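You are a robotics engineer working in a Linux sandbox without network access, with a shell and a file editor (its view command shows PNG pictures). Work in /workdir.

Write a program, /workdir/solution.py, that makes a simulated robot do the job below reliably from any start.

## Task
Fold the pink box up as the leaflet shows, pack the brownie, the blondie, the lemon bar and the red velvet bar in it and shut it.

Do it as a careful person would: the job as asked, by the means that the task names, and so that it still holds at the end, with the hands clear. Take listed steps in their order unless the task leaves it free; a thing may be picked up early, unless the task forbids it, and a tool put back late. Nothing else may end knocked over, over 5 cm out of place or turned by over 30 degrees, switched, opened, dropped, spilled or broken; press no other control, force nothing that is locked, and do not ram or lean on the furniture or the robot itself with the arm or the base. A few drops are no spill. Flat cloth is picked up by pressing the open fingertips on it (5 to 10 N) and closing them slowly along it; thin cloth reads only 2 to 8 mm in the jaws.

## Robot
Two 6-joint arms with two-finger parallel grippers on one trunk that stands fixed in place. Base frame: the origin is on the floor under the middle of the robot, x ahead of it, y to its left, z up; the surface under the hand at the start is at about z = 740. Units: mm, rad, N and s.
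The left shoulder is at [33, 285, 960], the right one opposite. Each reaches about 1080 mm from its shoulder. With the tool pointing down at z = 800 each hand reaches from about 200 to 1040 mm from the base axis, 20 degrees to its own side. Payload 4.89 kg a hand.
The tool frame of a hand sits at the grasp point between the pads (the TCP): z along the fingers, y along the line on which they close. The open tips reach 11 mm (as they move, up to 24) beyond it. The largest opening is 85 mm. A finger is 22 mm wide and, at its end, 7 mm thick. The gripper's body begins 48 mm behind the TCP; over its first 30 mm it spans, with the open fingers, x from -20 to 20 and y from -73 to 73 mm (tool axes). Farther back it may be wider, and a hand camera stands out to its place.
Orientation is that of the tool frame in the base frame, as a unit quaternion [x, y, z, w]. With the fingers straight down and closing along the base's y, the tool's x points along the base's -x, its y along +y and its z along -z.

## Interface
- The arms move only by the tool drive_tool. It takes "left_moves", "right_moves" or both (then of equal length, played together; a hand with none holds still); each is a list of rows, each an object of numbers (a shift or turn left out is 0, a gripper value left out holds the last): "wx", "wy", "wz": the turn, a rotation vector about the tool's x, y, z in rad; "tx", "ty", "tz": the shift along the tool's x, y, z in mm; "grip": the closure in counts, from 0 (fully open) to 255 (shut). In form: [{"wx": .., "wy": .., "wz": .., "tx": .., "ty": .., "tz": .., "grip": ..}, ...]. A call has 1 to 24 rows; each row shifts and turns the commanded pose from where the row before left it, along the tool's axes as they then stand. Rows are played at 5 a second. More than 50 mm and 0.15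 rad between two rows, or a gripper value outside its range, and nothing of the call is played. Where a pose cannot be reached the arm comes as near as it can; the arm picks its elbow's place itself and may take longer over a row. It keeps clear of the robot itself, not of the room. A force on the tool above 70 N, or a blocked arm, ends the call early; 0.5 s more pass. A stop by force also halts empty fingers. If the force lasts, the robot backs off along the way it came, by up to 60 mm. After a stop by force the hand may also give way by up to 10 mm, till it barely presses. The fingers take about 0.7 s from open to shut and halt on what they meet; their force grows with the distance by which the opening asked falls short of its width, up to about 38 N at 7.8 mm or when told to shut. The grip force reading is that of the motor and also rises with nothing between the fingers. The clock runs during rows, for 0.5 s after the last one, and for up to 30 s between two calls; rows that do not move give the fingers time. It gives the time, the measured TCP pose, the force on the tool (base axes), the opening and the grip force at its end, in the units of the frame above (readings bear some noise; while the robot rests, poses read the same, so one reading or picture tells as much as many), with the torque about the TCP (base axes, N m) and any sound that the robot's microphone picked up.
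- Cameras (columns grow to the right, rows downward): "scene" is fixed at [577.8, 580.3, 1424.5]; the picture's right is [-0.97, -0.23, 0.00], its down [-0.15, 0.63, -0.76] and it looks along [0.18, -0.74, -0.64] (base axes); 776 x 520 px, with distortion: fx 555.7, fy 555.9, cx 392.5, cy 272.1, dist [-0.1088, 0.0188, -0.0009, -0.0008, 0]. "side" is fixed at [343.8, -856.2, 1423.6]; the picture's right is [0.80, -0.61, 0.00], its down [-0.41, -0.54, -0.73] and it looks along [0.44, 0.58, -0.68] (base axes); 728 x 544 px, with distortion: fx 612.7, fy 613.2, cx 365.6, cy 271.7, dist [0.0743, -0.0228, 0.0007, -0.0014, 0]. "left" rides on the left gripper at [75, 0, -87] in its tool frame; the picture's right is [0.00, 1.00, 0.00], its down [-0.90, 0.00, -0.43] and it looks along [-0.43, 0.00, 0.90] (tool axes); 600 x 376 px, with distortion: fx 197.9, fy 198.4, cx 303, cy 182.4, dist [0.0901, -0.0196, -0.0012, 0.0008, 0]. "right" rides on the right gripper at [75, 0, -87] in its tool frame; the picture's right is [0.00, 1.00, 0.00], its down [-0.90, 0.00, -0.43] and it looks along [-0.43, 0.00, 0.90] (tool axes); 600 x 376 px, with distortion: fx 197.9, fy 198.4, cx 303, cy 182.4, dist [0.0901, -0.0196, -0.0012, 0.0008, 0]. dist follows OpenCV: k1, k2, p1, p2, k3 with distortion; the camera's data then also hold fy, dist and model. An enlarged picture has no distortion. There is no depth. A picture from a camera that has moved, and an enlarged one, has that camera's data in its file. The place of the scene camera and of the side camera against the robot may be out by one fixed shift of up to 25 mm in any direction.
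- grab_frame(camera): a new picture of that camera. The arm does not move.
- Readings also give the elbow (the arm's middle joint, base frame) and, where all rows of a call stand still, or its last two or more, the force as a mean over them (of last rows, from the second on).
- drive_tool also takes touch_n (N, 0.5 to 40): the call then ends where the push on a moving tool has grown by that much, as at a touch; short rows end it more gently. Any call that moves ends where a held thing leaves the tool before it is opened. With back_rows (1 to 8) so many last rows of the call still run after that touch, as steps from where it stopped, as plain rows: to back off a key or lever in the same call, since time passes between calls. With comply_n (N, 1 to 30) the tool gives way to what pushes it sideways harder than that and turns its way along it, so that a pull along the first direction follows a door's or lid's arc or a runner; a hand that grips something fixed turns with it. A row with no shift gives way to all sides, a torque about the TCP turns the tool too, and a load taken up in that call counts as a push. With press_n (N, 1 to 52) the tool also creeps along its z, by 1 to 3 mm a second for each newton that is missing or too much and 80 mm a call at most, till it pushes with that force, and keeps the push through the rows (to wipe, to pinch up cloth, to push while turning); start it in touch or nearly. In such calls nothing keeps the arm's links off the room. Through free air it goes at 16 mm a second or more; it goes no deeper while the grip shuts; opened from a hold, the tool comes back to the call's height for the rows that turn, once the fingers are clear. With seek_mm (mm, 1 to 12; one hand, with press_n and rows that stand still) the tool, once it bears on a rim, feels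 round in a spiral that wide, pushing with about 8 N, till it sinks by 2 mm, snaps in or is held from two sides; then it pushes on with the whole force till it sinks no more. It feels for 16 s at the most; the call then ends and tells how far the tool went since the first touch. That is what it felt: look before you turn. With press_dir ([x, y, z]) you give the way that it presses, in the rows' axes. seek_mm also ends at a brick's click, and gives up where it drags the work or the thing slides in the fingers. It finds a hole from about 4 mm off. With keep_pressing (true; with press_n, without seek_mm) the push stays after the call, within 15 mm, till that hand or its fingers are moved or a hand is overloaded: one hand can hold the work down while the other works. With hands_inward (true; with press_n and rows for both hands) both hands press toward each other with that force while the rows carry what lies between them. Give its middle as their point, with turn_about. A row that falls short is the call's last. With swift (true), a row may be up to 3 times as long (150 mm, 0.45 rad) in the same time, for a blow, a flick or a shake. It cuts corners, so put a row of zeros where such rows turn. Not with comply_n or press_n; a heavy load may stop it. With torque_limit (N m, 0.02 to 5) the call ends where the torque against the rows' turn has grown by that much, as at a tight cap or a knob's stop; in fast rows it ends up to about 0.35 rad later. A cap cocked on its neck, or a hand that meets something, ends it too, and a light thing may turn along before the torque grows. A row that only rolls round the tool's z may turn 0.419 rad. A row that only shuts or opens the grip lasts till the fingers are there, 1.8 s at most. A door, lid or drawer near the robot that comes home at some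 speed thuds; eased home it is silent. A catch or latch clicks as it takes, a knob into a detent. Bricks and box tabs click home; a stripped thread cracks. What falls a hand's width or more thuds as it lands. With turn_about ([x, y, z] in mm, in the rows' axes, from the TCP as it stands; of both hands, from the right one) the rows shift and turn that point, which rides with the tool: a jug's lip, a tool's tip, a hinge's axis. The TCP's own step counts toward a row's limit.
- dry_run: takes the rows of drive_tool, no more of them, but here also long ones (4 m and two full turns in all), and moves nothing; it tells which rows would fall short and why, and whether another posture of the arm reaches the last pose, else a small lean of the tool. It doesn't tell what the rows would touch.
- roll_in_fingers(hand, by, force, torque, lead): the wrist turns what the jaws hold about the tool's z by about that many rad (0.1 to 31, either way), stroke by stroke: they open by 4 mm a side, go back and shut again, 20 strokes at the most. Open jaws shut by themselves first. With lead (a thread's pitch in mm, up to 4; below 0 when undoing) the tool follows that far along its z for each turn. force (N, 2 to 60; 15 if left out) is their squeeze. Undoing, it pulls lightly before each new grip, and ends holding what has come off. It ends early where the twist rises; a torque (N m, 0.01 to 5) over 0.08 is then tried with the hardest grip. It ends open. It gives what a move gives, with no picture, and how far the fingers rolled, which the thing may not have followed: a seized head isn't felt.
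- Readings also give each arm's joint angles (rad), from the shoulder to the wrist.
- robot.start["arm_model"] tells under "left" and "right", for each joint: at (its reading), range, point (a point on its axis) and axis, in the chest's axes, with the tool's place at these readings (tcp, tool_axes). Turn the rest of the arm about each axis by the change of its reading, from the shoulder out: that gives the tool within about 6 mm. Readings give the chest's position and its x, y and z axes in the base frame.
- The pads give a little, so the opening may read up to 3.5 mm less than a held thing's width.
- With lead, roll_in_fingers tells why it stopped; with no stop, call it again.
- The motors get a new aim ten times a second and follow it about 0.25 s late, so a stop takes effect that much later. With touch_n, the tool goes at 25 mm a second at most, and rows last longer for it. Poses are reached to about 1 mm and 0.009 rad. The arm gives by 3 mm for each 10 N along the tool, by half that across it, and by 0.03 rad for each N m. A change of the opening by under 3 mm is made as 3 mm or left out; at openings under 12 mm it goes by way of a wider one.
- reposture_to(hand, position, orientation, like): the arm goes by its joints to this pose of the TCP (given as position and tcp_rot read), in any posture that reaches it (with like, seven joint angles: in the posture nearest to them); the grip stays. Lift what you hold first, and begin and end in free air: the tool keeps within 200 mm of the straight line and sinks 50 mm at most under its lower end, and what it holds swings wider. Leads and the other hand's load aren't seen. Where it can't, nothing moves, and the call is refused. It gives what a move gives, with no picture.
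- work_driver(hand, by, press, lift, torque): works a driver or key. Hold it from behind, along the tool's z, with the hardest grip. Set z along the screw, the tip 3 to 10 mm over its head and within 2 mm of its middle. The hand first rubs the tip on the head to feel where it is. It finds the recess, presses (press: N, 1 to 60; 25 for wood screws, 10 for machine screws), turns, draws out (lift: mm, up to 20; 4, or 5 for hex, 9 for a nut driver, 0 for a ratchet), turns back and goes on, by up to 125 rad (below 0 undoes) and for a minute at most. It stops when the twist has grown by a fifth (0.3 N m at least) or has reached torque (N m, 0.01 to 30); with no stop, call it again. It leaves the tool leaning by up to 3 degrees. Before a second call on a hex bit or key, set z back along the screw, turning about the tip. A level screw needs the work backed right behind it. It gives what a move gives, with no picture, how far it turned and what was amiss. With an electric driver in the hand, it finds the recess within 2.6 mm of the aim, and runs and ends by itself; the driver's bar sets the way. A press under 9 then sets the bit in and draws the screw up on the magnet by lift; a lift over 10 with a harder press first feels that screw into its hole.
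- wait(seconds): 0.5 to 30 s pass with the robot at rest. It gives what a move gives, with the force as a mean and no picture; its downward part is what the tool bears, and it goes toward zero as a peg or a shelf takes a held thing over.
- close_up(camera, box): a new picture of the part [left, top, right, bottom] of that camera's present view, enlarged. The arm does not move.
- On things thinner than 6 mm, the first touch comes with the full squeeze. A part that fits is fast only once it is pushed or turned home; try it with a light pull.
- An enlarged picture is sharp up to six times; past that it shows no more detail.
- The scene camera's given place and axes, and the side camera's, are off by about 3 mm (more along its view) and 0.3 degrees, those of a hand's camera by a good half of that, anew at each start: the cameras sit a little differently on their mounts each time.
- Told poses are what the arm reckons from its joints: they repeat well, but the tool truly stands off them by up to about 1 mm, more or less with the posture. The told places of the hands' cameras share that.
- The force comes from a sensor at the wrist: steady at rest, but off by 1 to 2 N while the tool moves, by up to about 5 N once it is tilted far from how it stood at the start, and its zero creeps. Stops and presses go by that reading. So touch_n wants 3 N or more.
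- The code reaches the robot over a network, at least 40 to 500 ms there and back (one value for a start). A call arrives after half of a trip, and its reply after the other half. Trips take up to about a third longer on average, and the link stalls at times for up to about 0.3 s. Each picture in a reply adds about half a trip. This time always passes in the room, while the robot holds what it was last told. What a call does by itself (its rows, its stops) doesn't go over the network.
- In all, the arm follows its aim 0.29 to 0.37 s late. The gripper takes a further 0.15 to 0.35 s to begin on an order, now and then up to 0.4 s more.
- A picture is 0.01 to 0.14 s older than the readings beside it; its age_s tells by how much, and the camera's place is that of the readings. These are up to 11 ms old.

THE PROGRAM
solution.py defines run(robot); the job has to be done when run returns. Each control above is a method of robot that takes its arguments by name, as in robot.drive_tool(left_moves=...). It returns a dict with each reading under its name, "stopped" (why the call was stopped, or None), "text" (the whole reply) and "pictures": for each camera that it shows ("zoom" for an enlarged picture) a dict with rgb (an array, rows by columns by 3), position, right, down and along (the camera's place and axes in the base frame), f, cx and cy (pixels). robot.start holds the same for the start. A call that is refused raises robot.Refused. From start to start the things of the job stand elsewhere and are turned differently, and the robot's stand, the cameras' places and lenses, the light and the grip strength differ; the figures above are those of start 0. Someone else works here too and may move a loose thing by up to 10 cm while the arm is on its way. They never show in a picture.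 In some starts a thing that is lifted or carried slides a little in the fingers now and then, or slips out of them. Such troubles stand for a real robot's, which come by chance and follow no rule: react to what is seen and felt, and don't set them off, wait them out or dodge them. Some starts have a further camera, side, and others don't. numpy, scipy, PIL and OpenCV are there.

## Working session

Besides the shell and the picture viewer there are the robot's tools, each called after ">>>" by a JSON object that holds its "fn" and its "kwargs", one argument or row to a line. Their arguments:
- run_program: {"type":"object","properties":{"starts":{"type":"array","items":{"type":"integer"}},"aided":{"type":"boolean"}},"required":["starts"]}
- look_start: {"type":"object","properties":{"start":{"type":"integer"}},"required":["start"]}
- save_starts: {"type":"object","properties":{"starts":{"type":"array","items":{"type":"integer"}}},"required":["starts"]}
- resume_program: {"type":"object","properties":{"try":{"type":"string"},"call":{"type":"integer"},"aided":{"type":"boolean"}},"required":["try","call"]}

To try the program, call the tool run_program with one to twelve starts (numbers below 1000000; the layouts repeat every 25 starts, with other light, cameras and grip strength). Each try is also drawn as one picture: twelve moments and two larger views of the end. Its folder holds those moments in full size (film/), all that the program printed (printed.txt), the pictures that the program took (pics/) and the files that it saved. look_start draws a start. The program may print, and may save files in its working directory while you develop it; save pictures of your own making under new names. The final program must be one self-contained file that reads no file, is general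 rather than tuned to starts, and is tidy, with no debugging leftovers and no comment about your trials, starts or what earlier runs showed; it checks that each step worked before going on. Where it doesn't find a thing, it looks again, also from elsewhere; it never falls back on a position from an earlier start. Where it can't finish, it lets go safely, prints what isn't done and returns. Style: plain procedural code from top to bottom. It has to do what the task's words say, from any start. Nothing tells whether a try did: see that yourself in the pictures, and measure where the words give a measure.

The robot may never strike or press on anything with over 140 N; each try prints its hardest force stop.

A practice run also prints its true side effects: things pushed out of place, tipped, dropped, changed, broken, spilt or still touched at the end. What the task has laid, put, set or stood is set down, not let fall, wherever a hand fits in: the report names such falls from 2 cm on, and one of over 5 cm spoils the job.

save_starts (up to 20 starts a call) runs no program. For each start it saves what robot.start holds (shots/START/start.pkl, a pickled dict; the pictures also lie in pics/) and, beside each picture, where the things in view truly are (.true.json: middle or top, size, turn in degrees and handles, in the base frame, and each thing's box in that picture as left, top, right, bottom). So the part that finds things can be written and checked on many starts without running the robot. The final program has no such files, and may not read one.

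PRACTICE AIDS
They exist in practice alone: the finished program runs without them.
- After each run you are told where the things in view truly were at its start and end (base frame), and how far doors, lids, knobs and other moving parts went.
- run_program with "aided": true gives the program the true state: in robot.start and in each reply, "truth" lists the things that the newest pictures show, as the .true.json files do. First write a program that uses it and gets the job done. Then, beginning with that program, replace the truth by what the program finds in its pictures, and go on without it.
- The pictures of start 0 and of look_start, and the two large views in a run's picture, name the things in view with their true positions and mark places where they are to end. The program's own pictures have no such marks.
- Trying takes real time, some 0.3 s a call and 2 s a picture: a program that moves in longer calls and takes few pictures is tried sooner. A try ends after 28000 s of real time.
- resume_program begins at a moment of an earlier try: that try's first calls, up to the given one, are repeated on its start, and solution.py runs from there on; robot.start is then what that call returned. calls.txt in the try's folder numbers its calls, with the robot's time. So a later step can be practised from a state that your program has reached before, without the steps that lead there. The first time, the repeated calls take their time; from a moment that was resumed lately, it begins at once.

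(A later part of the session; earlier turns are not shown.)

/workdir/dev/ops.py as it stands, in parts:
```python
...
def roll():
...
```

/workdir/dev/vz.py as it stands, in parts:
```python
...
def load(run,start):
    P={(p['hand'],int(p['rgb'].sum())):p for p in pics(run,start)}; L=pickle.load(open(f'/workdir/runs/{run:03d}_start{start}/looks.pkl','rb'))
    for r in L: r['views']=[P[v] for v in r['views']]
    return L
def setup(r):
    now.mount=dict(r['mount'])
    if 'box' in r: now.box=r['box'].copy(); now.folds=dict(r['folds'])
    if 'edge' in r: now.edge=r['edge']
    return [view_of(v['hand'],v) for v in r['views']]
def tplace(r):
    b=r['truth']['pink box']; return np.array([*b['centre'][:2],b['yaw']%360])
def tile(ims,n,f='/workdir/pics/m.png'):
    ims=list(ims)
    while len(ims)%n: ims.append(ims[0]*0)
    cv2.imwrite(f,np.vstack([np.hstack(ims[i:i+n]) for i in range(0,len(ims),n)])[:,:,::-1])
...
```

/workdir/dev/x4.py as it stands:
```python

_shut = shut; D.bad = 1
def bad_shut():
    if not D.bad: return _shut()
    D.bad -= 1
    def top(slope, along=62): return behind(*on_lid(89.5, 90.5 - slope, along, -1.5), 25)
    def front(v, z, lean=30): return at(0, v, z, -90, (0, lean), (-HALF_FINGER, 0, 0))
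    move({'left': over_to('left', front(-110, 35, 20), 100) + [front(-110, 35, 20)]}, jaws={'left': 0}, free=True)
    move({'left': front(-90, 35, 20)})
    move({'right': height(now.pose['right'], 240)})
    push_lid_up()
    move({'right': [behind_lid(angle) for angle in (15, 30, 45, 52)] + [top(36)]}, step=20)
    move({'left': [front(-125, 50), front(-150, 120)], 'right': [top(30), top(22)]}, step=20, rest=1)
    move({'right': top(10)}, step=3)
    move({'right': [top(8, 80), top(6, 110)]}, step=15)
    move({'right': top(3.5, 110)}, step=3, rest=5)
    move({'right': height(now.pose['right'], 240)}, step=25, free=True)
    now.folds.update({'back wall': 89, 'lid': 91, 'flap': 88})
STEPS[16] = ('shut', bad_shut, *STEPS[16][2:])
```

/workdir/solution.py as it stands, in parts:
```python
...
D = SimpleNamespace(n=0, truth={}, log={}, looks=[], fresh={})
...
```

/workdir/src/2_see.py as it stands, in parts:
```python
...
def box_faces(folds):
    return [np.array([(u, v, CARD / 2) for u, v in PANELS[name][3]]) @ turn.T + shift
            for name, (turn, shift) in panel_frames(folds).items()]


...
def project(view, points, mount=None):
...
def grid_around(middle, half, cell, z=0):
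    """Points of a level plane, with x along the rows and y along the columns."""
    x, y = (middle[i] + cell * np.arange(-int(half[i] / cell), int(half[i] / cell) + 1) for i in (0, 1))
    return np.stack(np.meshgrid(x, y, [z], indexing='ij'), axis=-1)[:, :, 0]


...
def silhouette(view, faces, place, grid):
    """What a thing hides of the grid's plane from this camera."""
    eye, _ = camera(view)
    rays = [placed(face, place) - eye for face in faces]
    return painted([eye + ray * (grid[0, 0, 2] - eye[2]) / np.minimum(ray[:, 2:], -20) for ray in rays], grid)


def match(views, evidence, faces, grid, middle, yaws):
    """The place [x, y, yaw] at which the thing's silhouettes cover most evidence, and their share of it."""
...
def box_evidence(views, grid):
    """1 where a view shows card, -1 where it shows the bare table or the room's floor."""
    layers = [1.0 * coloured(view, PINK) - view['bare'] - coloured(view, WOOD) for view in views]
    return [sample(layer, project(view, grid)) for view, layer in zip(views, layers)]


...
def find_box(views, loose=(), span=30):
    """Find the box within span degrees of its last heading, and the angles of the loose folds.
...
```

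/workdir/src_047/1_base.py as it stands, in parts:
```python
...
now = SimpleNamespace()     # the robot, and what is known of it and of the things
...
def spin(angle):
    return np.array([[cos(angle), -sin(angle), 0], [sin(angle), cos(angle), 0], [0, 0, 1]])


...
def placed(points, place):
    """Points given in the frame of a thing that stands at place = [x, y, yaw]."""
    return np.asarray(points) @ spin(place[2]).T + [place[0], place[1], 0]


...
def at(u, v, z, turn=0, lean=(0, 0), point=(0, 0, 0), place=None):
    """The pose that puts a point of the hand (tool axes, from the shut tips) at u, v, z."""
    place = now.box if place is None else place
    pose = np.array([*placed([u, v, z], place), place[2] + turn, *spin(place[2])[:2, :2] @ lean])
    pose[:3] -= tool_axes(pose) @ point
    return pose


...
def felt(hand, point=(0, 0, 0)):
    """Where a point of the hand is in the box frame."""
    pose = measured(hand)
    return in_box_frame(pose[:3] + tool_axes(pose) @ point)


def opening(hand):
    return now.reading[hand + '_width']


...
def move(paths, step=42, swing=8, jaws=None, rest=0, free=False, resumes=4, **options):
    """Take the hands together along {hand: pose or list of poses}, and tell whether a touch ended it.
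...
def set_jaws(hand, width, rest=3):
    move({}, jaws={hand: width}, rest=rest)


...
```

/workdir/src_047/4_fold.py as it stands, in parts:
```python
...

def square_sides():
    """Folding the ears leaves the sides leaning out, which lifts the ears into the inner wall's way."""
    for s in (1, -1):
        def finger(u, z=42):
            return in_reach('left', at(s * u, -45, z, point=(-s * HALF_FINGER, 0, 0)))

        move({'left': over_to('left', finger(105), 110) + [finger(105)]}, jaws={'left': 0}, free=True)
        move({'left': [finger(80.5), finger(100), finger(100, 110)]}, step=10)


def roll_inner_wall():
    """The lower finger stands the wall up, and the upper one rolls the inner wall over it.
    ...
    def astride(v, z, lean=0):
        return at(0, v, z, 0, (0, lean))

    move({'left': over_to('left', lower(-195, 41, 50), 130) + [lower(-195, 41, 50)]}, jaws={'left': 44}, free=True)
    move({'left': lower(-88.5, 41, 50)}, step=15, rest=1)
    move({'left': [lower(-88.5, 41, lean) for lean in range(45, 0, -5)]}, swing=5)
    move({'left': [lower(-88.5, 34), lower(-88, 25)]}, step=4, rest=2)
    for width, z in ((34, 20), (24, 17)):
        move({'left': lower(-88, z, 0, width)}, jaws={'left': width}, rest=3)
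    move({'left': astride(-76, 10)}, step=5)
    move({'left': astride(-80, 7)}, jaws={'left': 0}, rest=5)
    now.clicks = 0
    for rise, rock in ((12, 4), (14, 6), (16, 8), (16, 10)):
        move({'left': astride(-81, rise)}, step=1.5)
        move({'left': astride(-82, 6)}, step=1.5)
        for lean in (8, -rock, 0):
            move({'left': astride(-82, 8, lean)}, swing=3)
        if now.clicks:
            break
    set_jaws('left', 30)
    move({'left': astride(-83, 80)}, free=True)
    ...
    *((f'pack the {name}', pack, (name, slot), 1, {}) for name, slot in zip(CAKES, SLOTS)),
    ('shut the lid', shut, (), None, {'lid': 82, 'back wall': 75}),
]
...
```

```bash
cd /workdir && cat > dev/w2.py <<'E'
exec(open('/workdir/dev/vz.py').read())
L=[r for r in load(48,13) if r['kind']=='box' and 'lid' in r['loose']]
ims=[]
for r in (L[0],L[2]):
    V=setup(r); tp=tplace(r); print(now.box-tp, now.folds['lid'], now.folds['back wall'], now.folds['flap'])
    grid = grid_around(placed([0, 70, 0], tp), (300, 420), 2); ev=box_evidence(V,grid)
    def cover(place,f): return [int((silhouette(v, box_faces(f), place, grid) * l).sum()) for v,l in zip(V,ev)]
    for lid,back,flap in ((51,51,47),(51,51,88),(23,79,88),(1,84,88)): print(lid,back,flap,cover(tp,{**now.folds,'lid':lid,'back wall':back,'flap':flap}))
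    f={**now.folds,'lid':50,'back wall':50}; wide=grid_around(now.box,(480,640),4)
    p,s=match(V,box_evidence(V,wide),box_faces(f),wide,now.box,now.box[2]+np.arange(-30,31,3)); print('match',p-tp,s)
    for v,l in zip(V,ev):
        im=np.dstack([(l+1)*127]*3).astype(np.uint8); m=silhouette(v,box_faces({**f,'flap':47}),tp,grid); im[cv2.Canny(m*255,50,100)>0]=(255,0,0); ims.append(im)
tile(ims,2)
E
python3 dev/w2.py
```

```text
[  0.3 -48.3  -0.1] 91 89 88
51 51 47 [12870, 28316]
51 51 88 [12870, 22054]
23 79 88 [10632, 25351]
1 84 88 [12755, 22685]
match [-24.7  24.7  11.9] 0.35199115
[ -2.9 -22.1  -0.2] 22.237778938028494 85.8480982660148 88
51 51 47 [9406, 27762]
51 51 88 [9406, 20001]
23 79 88 [7162, 23730]
1 84 88 [9302, 19957]
match [-17.6  11.2   8.8] 0.32995895
```

View /workdir/pics/m.png

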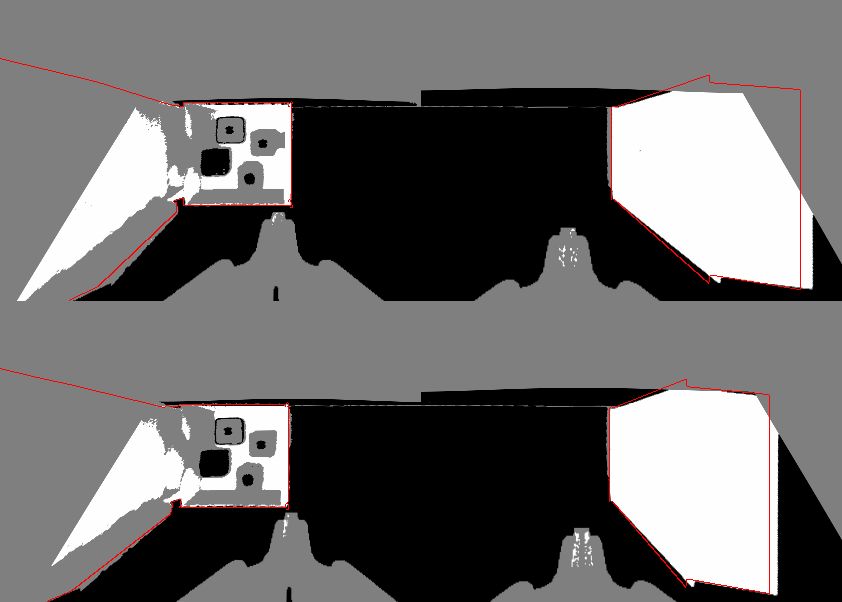

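```bash
cd /workdir && LID="lid,back wall,flap" python3 dev/u3.py 43,47,48 all
```

```text
(43, 1) <344> 2  e[-1.2  0.3 -0.4] lid:95/94 back wall:87/88 flap:70/86
(43, 1) <347> 2  e[ 5.1  0.4 -0.4] lid:111/94 back wall:84/88 flap:88/86
(43, 13) <364> 2  e[-4.1  1.1 -0.4] lid:31/49 back wall:60/90 flap:65/56
(43, 13) <381> 2  e[0.2 0.6 0.2] lid:61/60 back wall:80/90 flap:66/66
(43, 13) <384> 2  e[ 4.  -0.4 -0. ] lid:50/50 back wall:49/90 flap:49/66
(43, 13) <401> 2  e[-1.2  1.2  0.2] lid:15/50 back wall:74/91 flap:84/60
(43, 13) <418> 2  e[-8.1  2.   0. ] lid:23/51 back wall:67/90 flap:71/60
(47, 12) <360> 2  e[-1.  -1.2  0.1] lid:92/94 back wall:88/88 flap:72/86
(47, 28) <361> 2  e[-0.6 -0.5  0.2] lid:94/93 back wall:85/88 flap:69/87
(47, 4) <371> 2  e[-0.8  0.  -0.1] lid:91/93 back wall:88/88 flap:73/87
(47, 9) <354> 2  e[-1.3 -0.4 -0.2] lid:91/93 back wall:88/88 flap:73/86
(47, 7) <338> 2  e[-0.8  0.8 -0. ] lid:95/94 back wall:86/88 flap:69/86
(47, 0) <335> 2  e[-1.2  0.2 -0.2] lid:93/94 back wall:87/88 flap:72/86
(47, 6) <375> 2  e[-1.6 -0.9  0.3] lid:111/94 back wall:87/88 flap:64/86
(47, 14) <401> 2  e[ 0.4 -0.8  0.4] lid:96/94 back wall:88/88 flap:70/86
(48, 13) <374> 2 FAIL e[11.7  1.3 -0.1] lid:31/51 back wall:71/91 flap:79/47
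(48, 13) <377> 2  e[ 0.8 -0.2 -0.2] lid:52/51 back wall:51/52 flap:31/47
(48, 13) <385> 2  e[0.5 0.3 0. ] lid:52/51 back wall:50/51 flap:44/47
(48, 13) <393> 2  e[0.  0.2 0.3] lid:51/50 back wall:50/51 flap:42/47
(48, 13) <396> 2  e[ 0.6 -0.4  0.1] lid:51/50 back wall:51/51 flap:44/47
(48, 13) <404> 2  e[-0.1  0.  -0. ] lid:51/50 back wall:50/51 flap:44/47
16 bad of 21
```

```bash
cd /workdir && sed -i "s/{'lid': 82, 'back wall': 75}),/{'lid': 82, 'back wall': 75, 'flap': 0}),/" src/4_fold.py && python3 b.py -p shut,push_lid -r 43 16 -s 13 dev/x4.py
```

```text
043_start13 call 347 t 719.8
```

>>> {"fn": "resume_program", "kwargs": {
  "try": "043_start13",
  "call": 347,
  "aided": true
}}

```text
start 13: the program ran to its end; ended at 802 s after 60 calls; force stops 0; side effects: none; picture: runs/049_start13/film.png
truly, at the start (base frame, mm): pink box middle [753.0, -85.0, 741.0], turned -162.0 degrees; brownie middle [667.0, 153.0, 753.0], turned 111.0 degrees; pink box inside top [753.0, -86.0, 743.0], turned -162.0 degrees; blondie middle [785.0, 251.0, 753.0], turned 127.0 degrees; lemon bar middle [973.0, 86.0, 753.0], turned 156.0 degrees; red velvet bar middle [667.0, 261.0, 753.0], turned -128.0 degrees; teal stop peg middle [750.0, 445.0, 761.0], turned 180.0 degrees; pink box right back ear middle [685.0, -224.0, 741.0], turned to 0.0 degrees (shut 90.0, open 0.0); peg block middle [750.0, 445.0, 747.0], turned -90.0 degrees; letter t tile middle [715.0, 515.0, 752.0], turned -102.0 degrees; pink box right lid wing middle [728.0, -326.0, 741.0], turned to 0.0 degrees (shut 90.0, open 0.0); pink box right side middle [651.0, -117.0, 741.0], turned to -0.0 degrees (shut 90.0, open 0.0); letter a tile middle [785.0, 515.0, 752.0],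 turned -70.0 degrees; pink box back wall middle [787.0, -192.0, 741.0], turned to -0.0 degrees (shut 90.0, open 0.0); pink box lid middle [820.0, -293.0, 741.0], turned to 0.0 degrees (shut 90.0, open 0.0); letter y tile middle [855.0, 515.0, 752.0], turned -74.0 degrees
truly, at the end (base frame, mm): pink box middle [678.0, -44.0, 741.0], turned -180.0 degrees; brownie middle [725.0, -10.0, 756.0], turned 165.0 degrees; pink box inside top [678.0, -46.0, 743.0], turned -180.0 degrees; blondie middle [696.0, -65.0, 756.0], turned 110.0 degrees; lemon bar middle [638.0, -64.0, 756.0], turned 180.0 degrees; red velvet bar middle [662.0, -5.0, 756.0], turned 180.0 degrees; pink box wall top middle [678.0, 39.0, 793.0], turned to 83.0 degrees (shut 90.0, open 0.0); pink box front wall middle [678.0, 42.0, 767.0], turned to 89.5 degrees (shut 90.0, open 0.0); pink box inner wall middle [678.0, 35.0, 768.0], turned to 96.1 degrees (shut 90.0, open 0.0); pink box lid flap middle [678.0, 31.0, 766.0], turned to 85.6 degrees (shut 90.0, open 0.0); pink box right front ear middle [626.0, 39.0, 767.0], turned to 89.6 degrees (shut 90.0, open 0.0); pink box lid middle [678.0, -52.0, 790.0], turned to 94.2 degrees (shut 90.0, open 0.0); pink box left lid wing middle [755.0, -49.0, 770.0], turned to 91.0 degrees (shut 90.0, open 0.0); pink box left side middle [759.0, -44.0, 767.0], turned to 91.5 degrees (shut 90.0, open 0.0); pink box left back ear middle [731.0, -128.0, 766.0], turned to 90.2 degrees (shut 90.0, open 0.0); pink box back wall middle [678.0, -132.0, 767.0], turned to 87.7 degrees (shut 90.0, open 0.0)
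truly, parts that move: pink box right back ear turns from 90 (shut) to 0 (open) degrees: 0 at the start, 0 to 94.7 on the way, 89.4 at the end; pink box right lid wing turns from 90 (shut) to 0 (open) degrees: 0 at the start, 0 to 96.2 on the way, 95.4 at the end; pink box right side turns from 90 (shut) to 0 (open) degrees: -0 at the start, -0 to 89.6 on the way, 89.6 at the end; pink box back wall turns from 90 (shut) to 0 (open) degrees: -0 at the start, -0 to 90.6 on the way, 87.7 at the end; pink box lid turns from 90 (shut) to 0 (open) degrees: 0 at the start, -1.3 to 94.2 on the way, 94.2 at the end; pink box wall top turns from 90 (shut) to 0 (open) degrees: 82.9 at the start, 82.9 to 83 on the way, 83 at the end; pink box inner wall turns from 90 (shut) to 0 (open) degrees: 96.2 at the start, 96.1 to 96.2 on the way, 96.1 at the end; pink box front wall turns from 90 (shut) to 0 (open) degrees: 89.5 at the start, 89.5 to 89.5 on the way, 89.5 at the end
=16@347 <374> e[-0.6  1.2 -0.4] lid:31 back wall:65 flap:64 | eFB=89
The box is folded, packed and shut.
end 407 801.3
```

```bash
cd /workdir && cut -c1-170 runs/049_start13/trace.txt | sed -n '20,90p'
```

```text
366 t746 bad_shut:1266 r[  0.6 -11.2  62.4] F[2 2 2] w0.0/10.3 
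      flap=48 tilt0
368 t748 bad_shut:1267 r[  0.5 -11.4  61.2] F[ 4  1 11] w0.0/10.1 
      flap=39 tilt0
370 t751 bad_shut:1268 r[  0.4 -12.6 239.5] F[ 2 -1  0] w0.0/15.9 
      lid=51 flap=47 tilt0
372 t755 look:537 l[ -39.4 -120.1  150.4] F[1 0 0] w0.0/16.0 r[-40.1 150.2 209.9] F[ 1 -1  0] w0.0/16.1 
<374> e[-0.6  1.2 -0.4] lid:31 back wall:65 flap:64 | eFB=89
375 t762 shut:1033 l[  -0.1 -120.8   31.7] F[1 1 1] w0.0/15.9 
       tilt0
377 t763 shut:1034 l[   0.2 -100.4   30.8] F[1 0 0] w0.0/16.0 
       tilt0
379 t764 shut:1035 r[-42.1 201.5 240. ] F[1 0 0] w0.0/16.4 
       tilt0
381 t769 push_lid_up:1006 r[  0.  367.2  42.3] F[ 3 -1  0] w0.0/15.5 
      back=52 tilt0
383 t773 push_lid_up:1007 r[  0.3  97.4 166.8] F[ 3  0 -1] w0.0/16.1 
       tilt0
385 t776 push_lid_up:1008 r[ 0.1 97.5 94.1] F[3 0 0] w0.0/9.7 
      back=58 lid=58 tilt0
387 t778 shut:1037 r[ 0.3 47.2 85.1] F[2 0 0] w0.0/10.5 
      eFB=96 back=84 lid=63 tilt0
389 t780 shut:1038 l[  -0.1 -139.5  114.3] F[ 1  1 -1] w0.0/16.2 r[ 0.4 39.9 72.2] F[1 0 1] w0.0/10.0 
      eFB=92 lid=75 tilt0
391 t784 shut:1039 l[  0.4 -74.9  77.4] F[ 0 -3  0] w0.0/9.9 
      eNB=89 flap=101 tilt0
393 t786 shut:1040 l[  0.3 -79.2  64.9] F[ 2 -1  1] w0.0/10.4 r[ 0.4 38.8 69.7] F[4 2 6] w0.0/10.2 
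      back=86 lid=80 flap=96 tilt0
395 t788 shut:1041 l[  0.2 -82.8  63. ] F[1 1 0] w0.0/16.3 r[ 0.3 35.8 60.6] F[2 0 2] w0.0/10.0 
      lid=90 wF=91 flap=89 tilt0
397 t790 shut:1042 l[   0.4 -140.    94.7] F[ 2  2 -1] w0.0/16.1 
       tilt0
399 t792 shut:1043 r[  0.3 -12.5  60.5] F[ 2 -1  0] w0.0/16.4 
       tilt0
401 t794 shut:1044 r[  0.3 -12.5  56.2] F[ 2 -1  1] w0.0/10.4 
      lid=94 flap=86 tilt0
403 t797 shut:1045 r[  0.5 -13.4 239.1] F[ 2 -1  0] w0.0/15.9 
       tilt0
405 t801 look:537 l[ -39.9 -119.6  149.7] F[ 1 -1  0] w0.0/16.3 r[-40.5 150.1 209.6] F[ 0 -1  0] w0.0/16.3 
<407> e[-1.1 -0.7  0.1] lid:92 back wall:86 flap:88 | 
```

```bash
cd /workdir && python3 - <<'E'
p='/workdir/src/4_fold.py'; s=open(p).read()
s=s.replace("""    square_sides()
    roll_inner_wall()
""","""    square_sides()
    now.folds['inner wall'], now.clicks = 100, 0
    roll_inner_wall()
""").replace("""    move({'left': astride(-80, 7)}, jaws={'left': 0}, rest=5)
    now.clicks = 0
""","""    move({'left': astride(-80, 7)}, jaws={'left': 0}, rest=5)
""")
open(p,'w').write(s)
p='/workdir/dev/u3.py'; s=open(p).read()
s=s.replace("        V=setup(r)\n","        V=setup(r)\n        if now.folds['inner wall']==52: now.folds['inner wall']=100\n")
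open(p,'w').write(s)
E
time python3 dev/u3.py 43,47
```

```text
(43, 0) <188> 2  e[-1.2  0.3  0.8] front wall:58/42
(43, 0) <205> 2  e[-2.   1.1 -0. ] front wall:59/42
(43, 0) <222> 2  e[-2.   0.5 -0.1] front wall:59/40
(43, 14) <9> 2  e[-3.7 -2.1 -0.1] 
(43, 14) <12> 2  e[-1.1 -3.4  0.3] 
(43, 14) <15> 2  e[-3.8 -2.1 -0.1] 
(43, 14) <19> 2  e[-4.9 -1.2  0.2] 
(43, 14) <22> 2  e[-0.9 -3.2  0.3] 
(43, 14) <25> 2  e[-3.6 -1.9 -0.1] 
(43, 1) <344> 2  e[-1.9  0.3 -0.4] lid:111/94 back wall:87/88
(43, 1) <347> 2  e[ 5.1  0.4 -0.4] lid:111/94 back wall:84/88
(43, 13) <6> 4  e[-2.  -4.1 -0.3] 
(43, 13) <30> 1  e[-1.5 -3.9 -0.3] 
(43, 13) <364> 2  e[ 0.1  1.1 -0.3] lid:1/49 back wall:84/90
(43, 13) <384> 2  e[ 4.4 -0.5 -0. ] lid:53/50 back wall:49/90
(43, 13) <401> 2  e[-1.1  1.2  0.2] lid:10/50 back wall:79/91
(43, 13) <418> 2 FAIL e[10.7  2.   0.1] lid:23/51 back wall:71/90
(43, 3) <188> 2  e[-4.7 -1.3  1.6] front wall:59/51
(43, 3) <554> 2  e[-5.3 -0.8  1.6] front wall:58/42
(43, 3) <718> 2  e[-5.2 -0.9  1.6] front wall:58/42
(43, 3) <763> 2  e[-4.1 -0.9  0.9] front wall:58/42
(47, 28) <361> 2  e[-0.4 -0.5  0.2] lid:111/93 back wall:87/88
(47, 4) <299> 2  e[ 0.   2.8 -0.3] back wall:23/24 flap:57/60
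(47, 4) <371> 2  e[-0.8  0.  -0.1] lid:111/93 back wall:87/88
(47, 7) <30> 1  e[1.  3.6 0.2] 
(47, 7) <338> 2  e[-0.2  0.9 -0.2] lid:107/94 back wall:86/88
(47, 6) <6> 4  e[ 0.3 -2.9  0.4] 
(47, 6) <13> 1  e[ 0.5 -3.6  0.4] 
(47, 14) <47> 1  e[-4.3 -4.1  0.1] 
(47, 14) <64> 1  e[ 0.6 -3.1  0.2] 
(47, 14) <401> 2  e[-1.8 -0.8  0.4] lid:111/94 back wall:87/88
31 bad of 231
real	3m10.373s
user	4m9.251s
sys	0m2.290s
```

```bash
cd /workdir && cat > dev/w2.py <<'E'
exec(open('/workdir/dev/vz.py').read())
ims=[]
for st,n in ((3,188),(0,188)):
    r=[r for r in load(43,st) if r['kind']=='box' and r['n']==n][0]
    V=setup(r); print({k:round(v) for k,v in now.folds.items()}); now.folds['inner wall']=100
    print(find_box(V,['front wall']), now.box-tplace(r), now.folds['front wall'])
    for v in V:
        im=cv2.resize(v['rgb'],None,fx=2,fy=2)
        for f in box_faces(now.folds):
            ring=np.linspace(f,np.roll(f,-1,axis=0),6,endpoint=False,axis=1).reshape(-1,3)
            cv2.polylines(im,[(2*project(v,placed(ring,now.box))+.5).round().astype(np.int32)],True,(0,255,0),1)
        ims.append(im[:480,100:1000:1] if v['hand']=='right' else im[:480,0:900])
tile(ims,2)
E
python3 dev/w2.py
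```

```text
{'floor': 0, 'front wall': 45, 'inner wall': 60, 'back wall': 0, 'lid': 0, 'flap': 0, 'near side': 81, 'near wing': 0, 'near back ear': 76, 'near front ear': 85, 'far side': 79, 'far wing': 0, 'far back ear': 86, 'far front ear': 81}
True [-4.5 -1.7  1.6] 49.75841915851998
{'floor': 0, 'front wall': 60, 'inner wall': 60, 'back wall': 0, 'lid': 0, 'flap': 0, 'near side': 81, 'near wing': 0, 'near back ear': 80, 'near front ear': 84, 'far side': 80, 'far wing': 0, 'far back ear': 86, 'far front ear': 86}
True [-3.7  0.1  1.3] 44.06048322904584
```

View /workdir/pics/m.png

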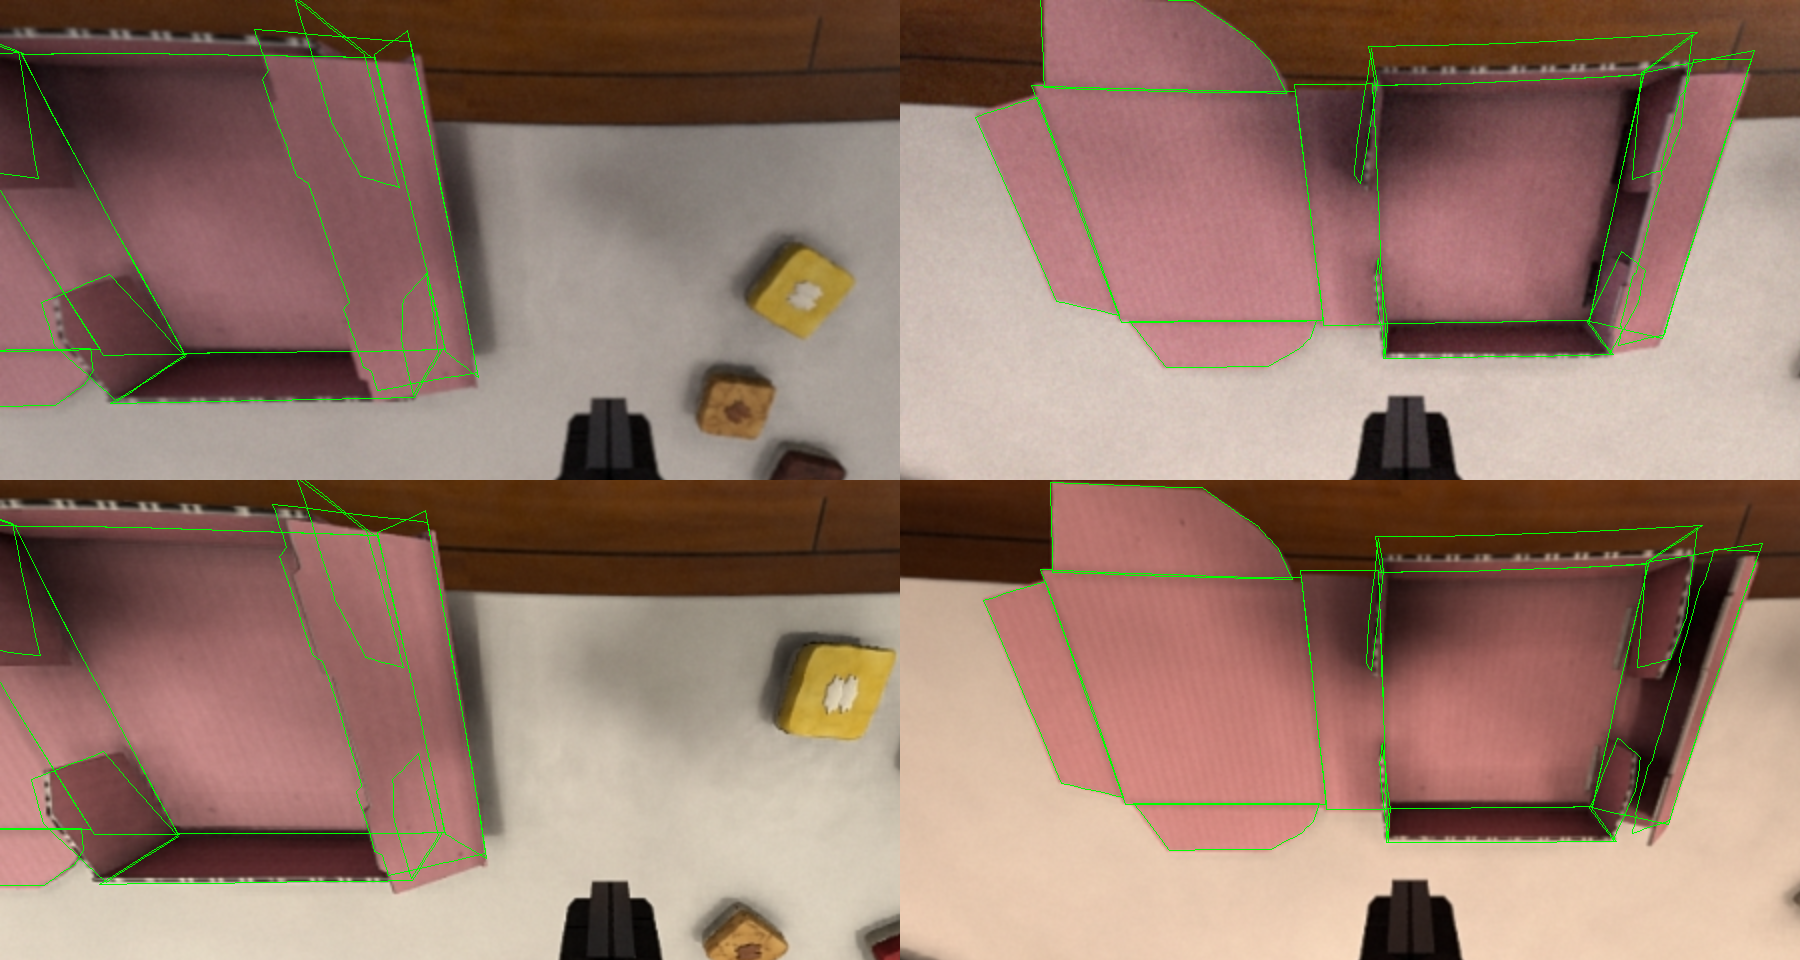

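```bash
cd /workdir && python3 - <<'E'
p='/workdir/src/4_fold.py'; s=open(p).read()
s=s.replace("""    now.folds['inner wall'], now.clicks = 100, 0
""","""    now.folds.update({'near side': 88, 'far side': 88, 'inner wall': 100})
    now.clicks = 0
""")
open(p,'w').write(s)
E
grep -n "def roll_inner_wall" -A34 runs/043_start3/solution.py
```

```text
913:def roll_inner_wall():
914-    """Roll the inner wall over with one finger, squeeze both walls, and rock the tabs into their slots."""
915-    def finger(v, z, width=44):
916-        return at(0, v - width / 2, z, point=tips(width))
917-
918-    def astride(v, z, lean=0):
919-        return at(0, v, z, 0, (0, lean))
920-
921-    move({'left': [finger(-165, 120), finger(-165, 80)]}, jaws={'left': 44}, free=True)
922-    move({'left': [finger(-130, 80), finger(-95, 85)]}, step=20)
923-    move({'left': [finger(-70, 78), finger(-55, 64), finger(-50, 54)]}, step=12, rest=2)
924-    move({'left': [finger(-50, 40), finger(-45, 34), finger(-44, 25)]}, step=8, rest=2)
925-    for width, z in ((34, 20), (24, 17)):
926-        move({'left': finger(width - 88, z, width)}, jaws={'left': width}, rest=3)
927-    move({'left': astride(-76, 10)}, step=5)
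928-    move({'left': astride(-80, 7)}, jaws={'left': 0}, rest=5)
929-    now.clicks = 0
930-    for rise, rock in ((12, 4), (14, 6), (16, 8), (16, 10)):
931-        move({'left': astride(-81, rise)}, step=1.5)
932-        move({'left': astride(-82, 6)}, step=1.5)
933-        for lean in (8, -rock, 0):
934-            move({'left': astride(-82, 8, lean)}, swing=3)
935-        if now.clicks:
936-            break
937-    set_jaws('left', 30)
938-    move({'left': astride(-83, 80)}, free=True)
939-    if now.clicks:
940-        move({'left': astride(-83, 62)}, jaws={'left': 0}, rest=2)
941-        move({'left': astride(-83, 45)}, step=3, touch_n=15)
942-        move({'left': astride(-83, 80)}, free=True)
943-
944-
945-def lock_front_wall():
946-    hold_down('right', 0, 55, 45, 90, (0, -10))
947-    if now.folds['inner wall'] < 20:
```

```bash
cd /workdir && { echo; sed -n '913,942p' runs/043_start3/solution.py | sed 's/def roll_inner_wall/def old_roll/; s/((12, 4), (14, 6), (16, 8), (16, 10))/((12, 4), (14, 6))/'; cat <<'E'
_sq, _roll = square_sides, roll_inner_wall; D.bad = 1
def square_sides():
    if not D.bad: _sq()
def roll_inner_wall():
    if D.bad: D.bad = 0; return old_roll()
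    _roll()
E
} > dev/x5.py && python3 b.py -p square_sides,roll_inner -l 8 -r 43 7 -s 3 dev/x5.py
```

```text
043_start3 call 139 t 247.1
```

>>> {"fn": "resume_program", "kwargs": {
  "try": "043_start3",
  "call": 139,
  "aided": true
}}

```text
start 3: the program ran to its end; ended at 385 s after 92 calls; force stops 0; side effects: none; picture: runs/050_start3/film.png
truly, at the start (base frame, mm): pink box middle [758.0, -264.0, 741.0], turned 146.0 degrees; brownie middle [831.0, 154.0, 753.0], turned 76.0 degrees; pink box inside top [757.0, -265.0, 743.0], turned 146.0 degrees; blondie middle [832.0, 33.0, 753.0], turned -9.0 degrees; lemon bar middle [664.0, 27.0, 753.0], turned -37.0 degrees; red velvet bar middle [897.0, 231.0, 753.0], turned 75.0 degrees; teal stop peg middle [750.0, 395.0, 761.0], turned 180.0 degrees; peg block middle [750.0, 395.0, 747.0], turned -90.0 degrees; letter t tile middle [715.0, 465.0, 752.0], turned -102.0 degrees; letter a tile middle [785.0, 465.0, 752.0], turned -70.0 degrees; pink box back wall middle [696.0, -357.0, 741.0], turned to -0.0 degrees (shut 90.0, open 0.0); letter y tile middle [855.0, 465.0, 752.0], turned -74.0 degrees; pink box lid middle [637.0, -447.0, 741.0], turned to 0.0 degrees (shut 90.0, open 0.0); pink box left back ear middle [785.0, -416.0, 741.0], turned to 0.0 degrees (shut 90.0, open 0.0); pink box left lid wing middle [716.0, -503.0, 741.0], turned to 0.0 degrees (shut 90.0, open 0.0); pink box right back ear middle [607.0, -298.0, 741.0], turned to 0.0 degrees (shut 90.0, open 0.0)
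truly, at the end (base frame, mm): pink box middle [656.0, -205.0, 741.0], turned -180.0 degrees; brownie middle [831.0, 154.0, 753.0], turned 76.0 degrees; pink box inside top [656.0, -206.0, 743.0], turned -180.0 degrees; blondie middle [763.0, 91.0, 753.0], turned -8.0 degrees; lemon bar middle [680.0, 118.0, 753.0], turned -30.0 degrees; red velvet bar middle [897.0, 231.0, 753.0], turned 75.0 degrees; pink box wall top middle [656.0, -121.0, 793.0], turned to 81.5 degrees (shut 90.0, open 0.0); pink box left front ear middle [709.0, -121.0, 768.0], turned to 89.6 degrees (shut 90.0, open 0.0); pink box front wall middle [656.0, -118.0, 767.0], turned to 89.5 degrees (shut 90.0, open 0.0); pink box inner wall middle [656.0, -125.0, 768.0], turned to 97.6 degrees (shut 90.0, open 0.0); pink box left back ear middle [710.0, -290.0, 768.0], turned to 85.6 degrees (shut 90.0, open 0.0); pink box right front ear middle [603.0, -121.0, 767.0], turned to 89.6 degrees (shut 90.0, open 0.0); pink box left side middle [738.0, -204.0, 767.0], turned to 88.9 degrees (shut 90.0, open 0.0); pink box right back ear middle [603.0, -293.0, 767.0], turned to 80.6 degrees (shut 90.0, open 0.0); pink box back wall middle [657.0, -317.0, 742.0], turned to 0.4 degrees (shut 90.0, open 0.0); pink box right side middle [574.0, -205.0, 767.0], turned to 89.1 degrees (shut 90.0, open 0.0)
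truly, parts that move: pink box back wall turns from 90 (shut) to 0 (open) degrees: -0 at the start, -0 to 0.8 on the way, 0.4 at the end; pink box lid turns from 90 (shut) to 0 (open) degrees: 0 at the start, -0.8 to 0 on the way, -0.6 at the end; pink box left back ear turns from 90 (shut) to 0 (open) degrees: 0 at the start, 0 to 85.7 on the way, 85.6 at the end; pink box left lid wing turns from 90 (shut) to 0 (open) degrees: 0 at the start, 0 to 0 on the way, 0 at the end; pink box right back ear turns from 90 (shut) to 0 (open) degrees: 0 at the start, 0 to 80.7 on the way, 80.6 at the end; pink box inner wall turns from 90 (shut) to 0 (open) degrees: -0 at the start, -0.6 to 109.4 on the way, 97.6 at the end; pink box wall top turns from 90 (shut) to 0 (open) degrees: 0.5 at the start, -0.2 to 97.8 on the way, 81.5 at the end; pink box left front ear turns from 90 (shut) to 0 (open) degrees: 81.3 at the start, 81.3 to 98.8 on the way, 89.6 at the end
=7@139 <172> WITHDRAW the tabs do not lock
  [215] roll_inner_wall:963 heard: click, click
The box is folded, packed and shut.
end 231 385.1
```

```bash
cd /workdir && cut -c1-170 runs/050_start3/trace.txt | sed -n '22,110p' | grep -v "^ *tilt0"
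```

```text
160 t290 old_roll:1273 l[ -1.5 -83.    9.9] F[ 0 -7  8] w59.5/6.9 
161 t292 old_roll:1275 l[ -0.1 -80.9   9.2] F[1 0 3] w54.3/10.9 
162 t294 old_roll:1275 l[ -0.5 -85.5  12.8] F[  6 -15  12] w59.5/13.5 
163 t295 old_roll:1275 l[ -0.8 -84.   11.1] F[  3 -11   8] w58.0/12.9 
164 t296 old_roll:1272 l[ -0.8 -84.4  15.4] F[  2 -15   5] w54.9/14.4 
165 t298 old_roll:1273 l[ -1.  -83.9  12.1] F[  5 -12  13] w56.8/13.0 
166 t299 old_roll:1275 l[ -1.2 -81.2   9.8] F[-2  0  3] w54.0/10.1 
167 t301 old_roll:1275 l[ -0.8 -85.8  14.1] F[  4 -16  15] w59.5/13.8 
168 t302 old_roll:1275 l[ -1.1 -83.9  12.2] F[  1 -11   8] w57.2/13.4 
169 t309 set_jaws:190<old_roll:1278 l[ -1.3 -85.3  12.9] F[ 0 -4  2] w54.0/11.2 
170 t310 old_roll:1279 l[  0.3 -82.5  78.7] F[0 0 0] w31.6/0.1 stopped in row 3 (left hand): the held thing left the tool; the commanded pose is now the measured one
171 t311 move:178<old_roll:1279 l[  0.  -83.1  79.5] F[0 0 0] w30.8/0.0 
172 t313 let_go:212<lock_front_wall:983 r[-1.6 56.3 69.7] F[0 0 0] w0.0/23.2 
<172> WITHDRAW the tabs do not lock
173 t315 set_jaws:190<withdraw:1089 l[  0.8 -83.2  79.9] F[0 0 0] w40.8/0.1 
174 t318 withdraw:1092 l[  0.2 -83.3 240.4] F[1 0 0] w40.8/0.1 
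175 t321 withdraw:1092 r[ -1.4  62.5 239.5] F[0 0 0] w0.0/23.4 
176 t325 look:537 l[ -40.  -199.7  150.3] F[0 0 1] w0.0/17.9 r[-40.3  70.2 210.7] F[0 0 0] w0.0/23.4 
<178> e[ 1.1 -0.1  0.4] front wall:51 | far=86 near=88 eFB=86 eFF=84 eNB=81 eNF=86 h1=51 h2=57 h3=45
179 t330 hold_down:203 r[ 0.3 53.9 35.5] F[0 0 0] w0.0/23.6 
180 t331 hold_down:204 r[-0.2 55.   7.3] F[0 0 0] w0.0/23.3 
181 t333 hold_down:206 r[-0.4 54.7  3.6] F[10 -2 45] w0.0/19.1 
182 t336 square_sides:936 l[117.2 -44.4  42.7] F[1 0 1] w0.0/17.8 
184 t339 square_sides:937 l[110.9 -44.8 110. ] F[0 0 0] w0.0/18.3 
186 t342 square_sides:936 l[-116.3  -45.6   41.7] F[1 0 1] w0.0/17.7 
188 t345 square_sides:937 l[-111.1  -44.8  109.9] F[0 0 0] w0.0/18.0 
190 t348 roll_inner_wall:951 l[   0.1 -179.6   57. ] F[-3 -1  0] w44.5/0.1 
192 t351 roll_inner_wall:952 l[  0.2 -72.9  56.6] F[-3 -4  1] w44.9/0.9 
      eFF=91 eNF=89 h1=88 tilt0
194 t353 roll_inner_wall:953 l[  0.5 -66.8  41.3] F[ 0 -2  0] w44.9/1.6 
      h2=60 h3=48 tilt0
196 t356 roll_inner_wall:954 l[  0.9 -66.   23.9] F[ 0 -2  3] w45.2/1.5 
      h2=71 h3=58 tilt0
198 t357 roll_inner_wall:956 l[  0.3 -71.4  19.6] F[ 2 -3  4] w34.1/3.1 
      eNF=92 h2=78 h3=65 tilt0
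200 t359 roll_inner_wall:956 l[  0.2 -76.1  18.2] F[ 1 -3  3] w25.6/3.3 
      h2=84 h3=72 tilt0
202 t360 roll_inner_wall:957 l[  0.7 -76.1  10.6] F[ 2 -2  3] w24.8/2.7 stopped in row 2 (left hand): the held thing left the tool; the commanded pose is now the measured
      far=89 h2=90 tilt0
204 t361 move:178<roll_inner_wall:957 l[  0.6 -76.1  10.6] F[ 2 -1  2] w24.8/2.4 
206 t363 roll_inner_wall:958 l[ -0.2 -83.2  10.3] F[  5 -10   8] w9.2/28.6 
      h1=90 h2=71 h3=109 tilt0
208 t365 roll_inner_wall:960 l[ -0.5 -83.   10.3] F[ 0 -7 -2] w9.2/28.6 
210 t367 roll_inner_wall:961 l[ -0.7 -83.   10.3] F[ 2 -7  8] w9.2/28.4 
212 t368 roll_inner_wall:963 l[ -0.7 -81.8   9.5] F[-2  6  2] w13.3/27.7 
214 t370 roll_inner_wall:963 l[ -0.8 -83.3   9.1] F[ 2 -8  2] w10.0/28.8 heard: click, click
      h2=81 h3=100 tilt0
216 t371 roll_inner_wall:963 l[ -1.3 -83.    8.8] F[-2 -4  1] w9.2/28.9 
218 t373 set_jaws:190<roll_inner_wall:966 l[ -1.3 -83.3   8.6] F[0 0 0] w31.2/0.0 
220 t374 roll_inner_wall:967 l[  0.6 -82.4  79.9] F[1 0 0] w31.2/0.1 
222 t376 roll_inner_wall:969 l[ -0.4 -82.4  62.2] F[1 0 0] w0.0/21.1 
224 t378 roll_inner_wall:970 l[ -0.6 -82.8  54.4] F[0 0 2] w0.0/21.3 stopped in row 6 (left hand): the force on the tool changed by as much as was asked; the commanded po
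226 t379 roll_inner_wall:971 l[  0.3 -82.8  79.5] F[0 0 0] w0.0/21.5 
228 t381 let_go:212<lock_front_wall:983 r[-1.  56.5 69.9] F[0 0 0] w0.0/23.2 
229 t385 look:537 l[ -40.5 -201.2  150.2] F[0 0 0] w0.0/21.5 r[-40.   69.4 209.8] F[-1  0  0] w0.0/23.0 
<231> e[0.9 0.4 0.3] front wall:89 | 
```

```bash
cd /workdir && python3 - <<'E'
p='/workdir/src/4_fold.py'; s=open(p).read()
s=s.replace("""        if now.clicks:
            break
    set_jaws('left', 30)""","""        if now.clicks or opening('left') > 40:      # home, or jammed on the ears
            break
    set_jaws('left', 30)""")
open(p,'w').write(s)
E
grep -H "carry_cake" runs/0{33,42,43,47}_start*/trace.txt | grep -E "left the tool|heard|/0\.[0-2] *$" | grep -vE "w(6[12]|5[012])\." | cut -c1-200; grep -c "set_jaws.*carry_cake" runs/0{33,42,43,47}_start*/trace.txt
```

```text
runs/033_start11/trace.txt:17 t21 set_jaws:189<carry_cake:599 l[224.5 -26.9   9.6] F[0 0 0] w44.9/0.0 stopped in row 4 (left hand): the held thing left the tool; the commanded pose is now the measured
runs/033_start11/trace.txt:272 t520 set_jaws:189<carry_cake:599 l[-150.1 -188.4    9.2] F[-1  0  0] w43.7/0.1 stopped in row 4 (left hand): the held thing left the tool; the commanded pose is now the 
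runs/033_start2/trace.txt:17 t28 set_jaws:189<carry_cake:599 l[212.2 -60.1  10. ] F[ 0 -1  0] w44.5/0.8 stopped in row 4 (left hand): the held thing left the tool; the commanded pose is now the measur
runs/033_start2/trace.txt:260 t595 set_jaws:189<carry_cake:599 l[-214.2 -150.5    9.6] F[ 0 -1  1] w44.5/0.0 stopped in row 4 (left hand): the held thing left the tool; the commanded pose is now the m
runs/033_start2/trace.txt:289 t648 carry_cake:613 l[-16.4  44.5  12.8] F[ 0 -1  1] w42.8/0.8 stopped in row 6 (left hand): the held thing left the tool; the commanded pose is now the measured one
runs/033_start2/trace.txt:301 t668 set_jaws:189<carry_cake:599 l[-129.6 -197.9    9.4] F[ 1 -1  1] w44.5/0.0 stopped in row 4 (left hand): the held thing left the tool; the commanded pose is now the m
runs/042_start5/trace.txt:251 t596 set_jaws:189<carry_cake:618 l[-246.8  -32.8   12.4] F[ 1 -1 -2] w42.9/0.0 stopped in row 4 (left hand): the held thing left the tool; the commanded pose is now the m
runs/043_start13/trace.txt:261 t574 set_jaws:189<carry_cake:625 l[  11.8 -246.5   10.1] F[0 0 1] w42.8/0.1 
runs/043_start13/trace.txt:262 t576 carry_cake:634 l[  11.8 -246.8   52.4] F[ 1 -1  0] w42.8/0.1 
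runs/043_start13/trace.txt:292 t626 set_jaws:189<carry_cake:625 l[-104.8 -345.4   10.4] F[0 0 2] w43.7/1.3 stopped in row 4 (left hand): the held thing left the tool; the commanded pose is now the mea
runs/043_start13/trace.txt:343 t715 carry_cake:638 l[ 17.3 -41.1  13.5] F[1 0 3] w43.7/1.4 stopped in row 5 (left hand): the held thing left the tool; the commanded pose is now the measured one
runs/047_start12/trace.txt:292 t603 carry_cake:647 l[-17.4  44.3  13.6] F[0 0 0] w43.2/0.7 stopped in row 5 (left hand): the held thing left the tool; the commanded pose is now the measured one
runs/047_start12/trace.txt:312 t631 carry_cake:647 l[-206.4 -178.1   10.7] F[0 0 2] w42.5/1.7 stopped in row 4 (left hand): the held thing left the tool; the commanded pose is now the measured one
runs/047_start12/trace.txt:322 t644 set_jaws:190<carry_cake:635 l[-204.3 -178.4   10.1] F[0 0 0] w43.2/1.2 stopped in row 4 (left hand): the held thing left the tool; the commanded pose is now the mea
runs/047_start14/trace.txt:341 t731 carry_cake:643 l[-316.5  -87.2   53.4] F[-2  1 -1] w42.5/0.0 
runs/047_start28/trace.txt:21 t29 carry_cake:647 l[ 194.7 -304.6   10.3] F[0 0 0] w42.4/1.4 stopped in row 4 (left hand): the held thing left the tool; the commanded pose is now the measured one
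runs/047_start28/trace.txt:293 t589 set_jaws:190<carry_cake:635 l[-153.7 -230.     9.6] F[0 1 0] w43.2/1.2 stopped in row 4 (left hand): the held thing left the tool; the commanded pose is now the mea
runs/047_start28/trace.txt:335 t655 set_jaws:190<carry_cake:635 l[-219.9 -307.     9.9] F[0 1 0] w43.6/0.6 stopped in row 4 (left hand): the held thing left the tool; the commanded pose is now the mea
runs/047_start4/trace.txt:39 t65 carry_cake:647 l[ 216.4 -333.5   10.5] F[0 0 1] w43.1/1.4 stopped in row 4 (left hand): the held thing left the tool; the commanded pose is now the measured one
runs/047_start6/trace.txt:269 t660 carry_cake:647 l[-43.1 -16.8  13.9] F[0 0 1] w43.2/1.1 stopped in row 5 (left hand): the held thing left the tool; the commanded pose is now the measured one
runs/047_start6/trace.txt:290 t694 set_jaws:190<carry_cake:635 l[-238.  -174.8   10.4] F[-1  0  0] w43.2/1.7 stopped in row 4 (left hand): the held thing left the tool; the commanded pose is now the m
runs/047_start6/trace.txt:304 t719 carry_cake:643 l[-179.3 -231.6   51.9] F[-1  0  0] w43.2/0.1 
runs/047_start6/trace.txt:350 t804 set_jaws:190<carry_cake:635 l[   6.5 -372.3   10.1] F[-1  0  0] w43.9/2.4 stopped in row 4 (left hand): the held thing left the tool; the commanded pose is now the m
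runs/047_start7/trace.txt:270 t574 set_jaws:190<carry_cake:635 l[-195.7 -301.2   10.5] F[0 0 1] w42.9/2.2 stopped in row 4 (left hand): the held thing left the tool; the commanded pose is now the meas
runs/047_start9/trace.txt:39 t61 carry_cake:647 l[  62.  -364.4   11.6] F[-1  0  3] w42.5/1.8 stopped in row 4 (left hand): the held thing left the tool; the commanded pose is now the measured one
runs/033_start11/trace.txt:10
runs/033_start2/trace.txt:12
runs/033_start5/trace.txt:2
runs/033_start8/trace.txt:14
runs/042_start5/trace.txt:12
runs/043_start0/trace.txt:2
runs/043_start1/trace.txt:12
runs/043_start13/trace.txt:11
runs/043_start14/trace.txt:0
runs/043_start3/trace.txt:4
runs/043_start7/trace.txt:0
runs/047_start0/trace.txt:10
runs/047_start12/trace.txt:12
runs/047_start14/trace.txt:15
runs/047_start28/trace.txt:12
runs/047_start4/trace.txt:14
runs/047_start6/trace.txt:11
runs/047_start7/trace.txt:10
runs/047_start9/trace.txt:12
```

```bash
cd /workdir && cat > dev/x6.py <<'E'

def probe(tag):
    now.robot.grab_frame(camera='left')
    g = lambda n: D.truth.get('pink box ' + n, {}).get('now', -99)
    print(f"{tag} {felt('left')} F{(spin(now.box[2]).T @ now.reading['left_ft_force']).round().astype(int)} h {g('front wall'):.1f} {g('wall top'):.1f} {g('inner wall'):.1f}", now.reading['stopped'], now.clicks)
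_roll = roll_inner_wall
def roll_inner_wall():
    _roll(); probe('15')
    for f in (25, 32, 40):
        move({'left': at(0, -82, 62)}, jaws={'left': 0}, rest=2)
        move({'left': at(0, -82, 32)}, step=3, touch_n=f); probe(f'in {f}')
        move({'left': at(0, -82, 80)}, free=True); probe(f'off {f}')
E
python3 b.py -l 8 -r 43 7 -s 3 dev/x6.py
```

```text
043_start3 call 139 t 247.1
```

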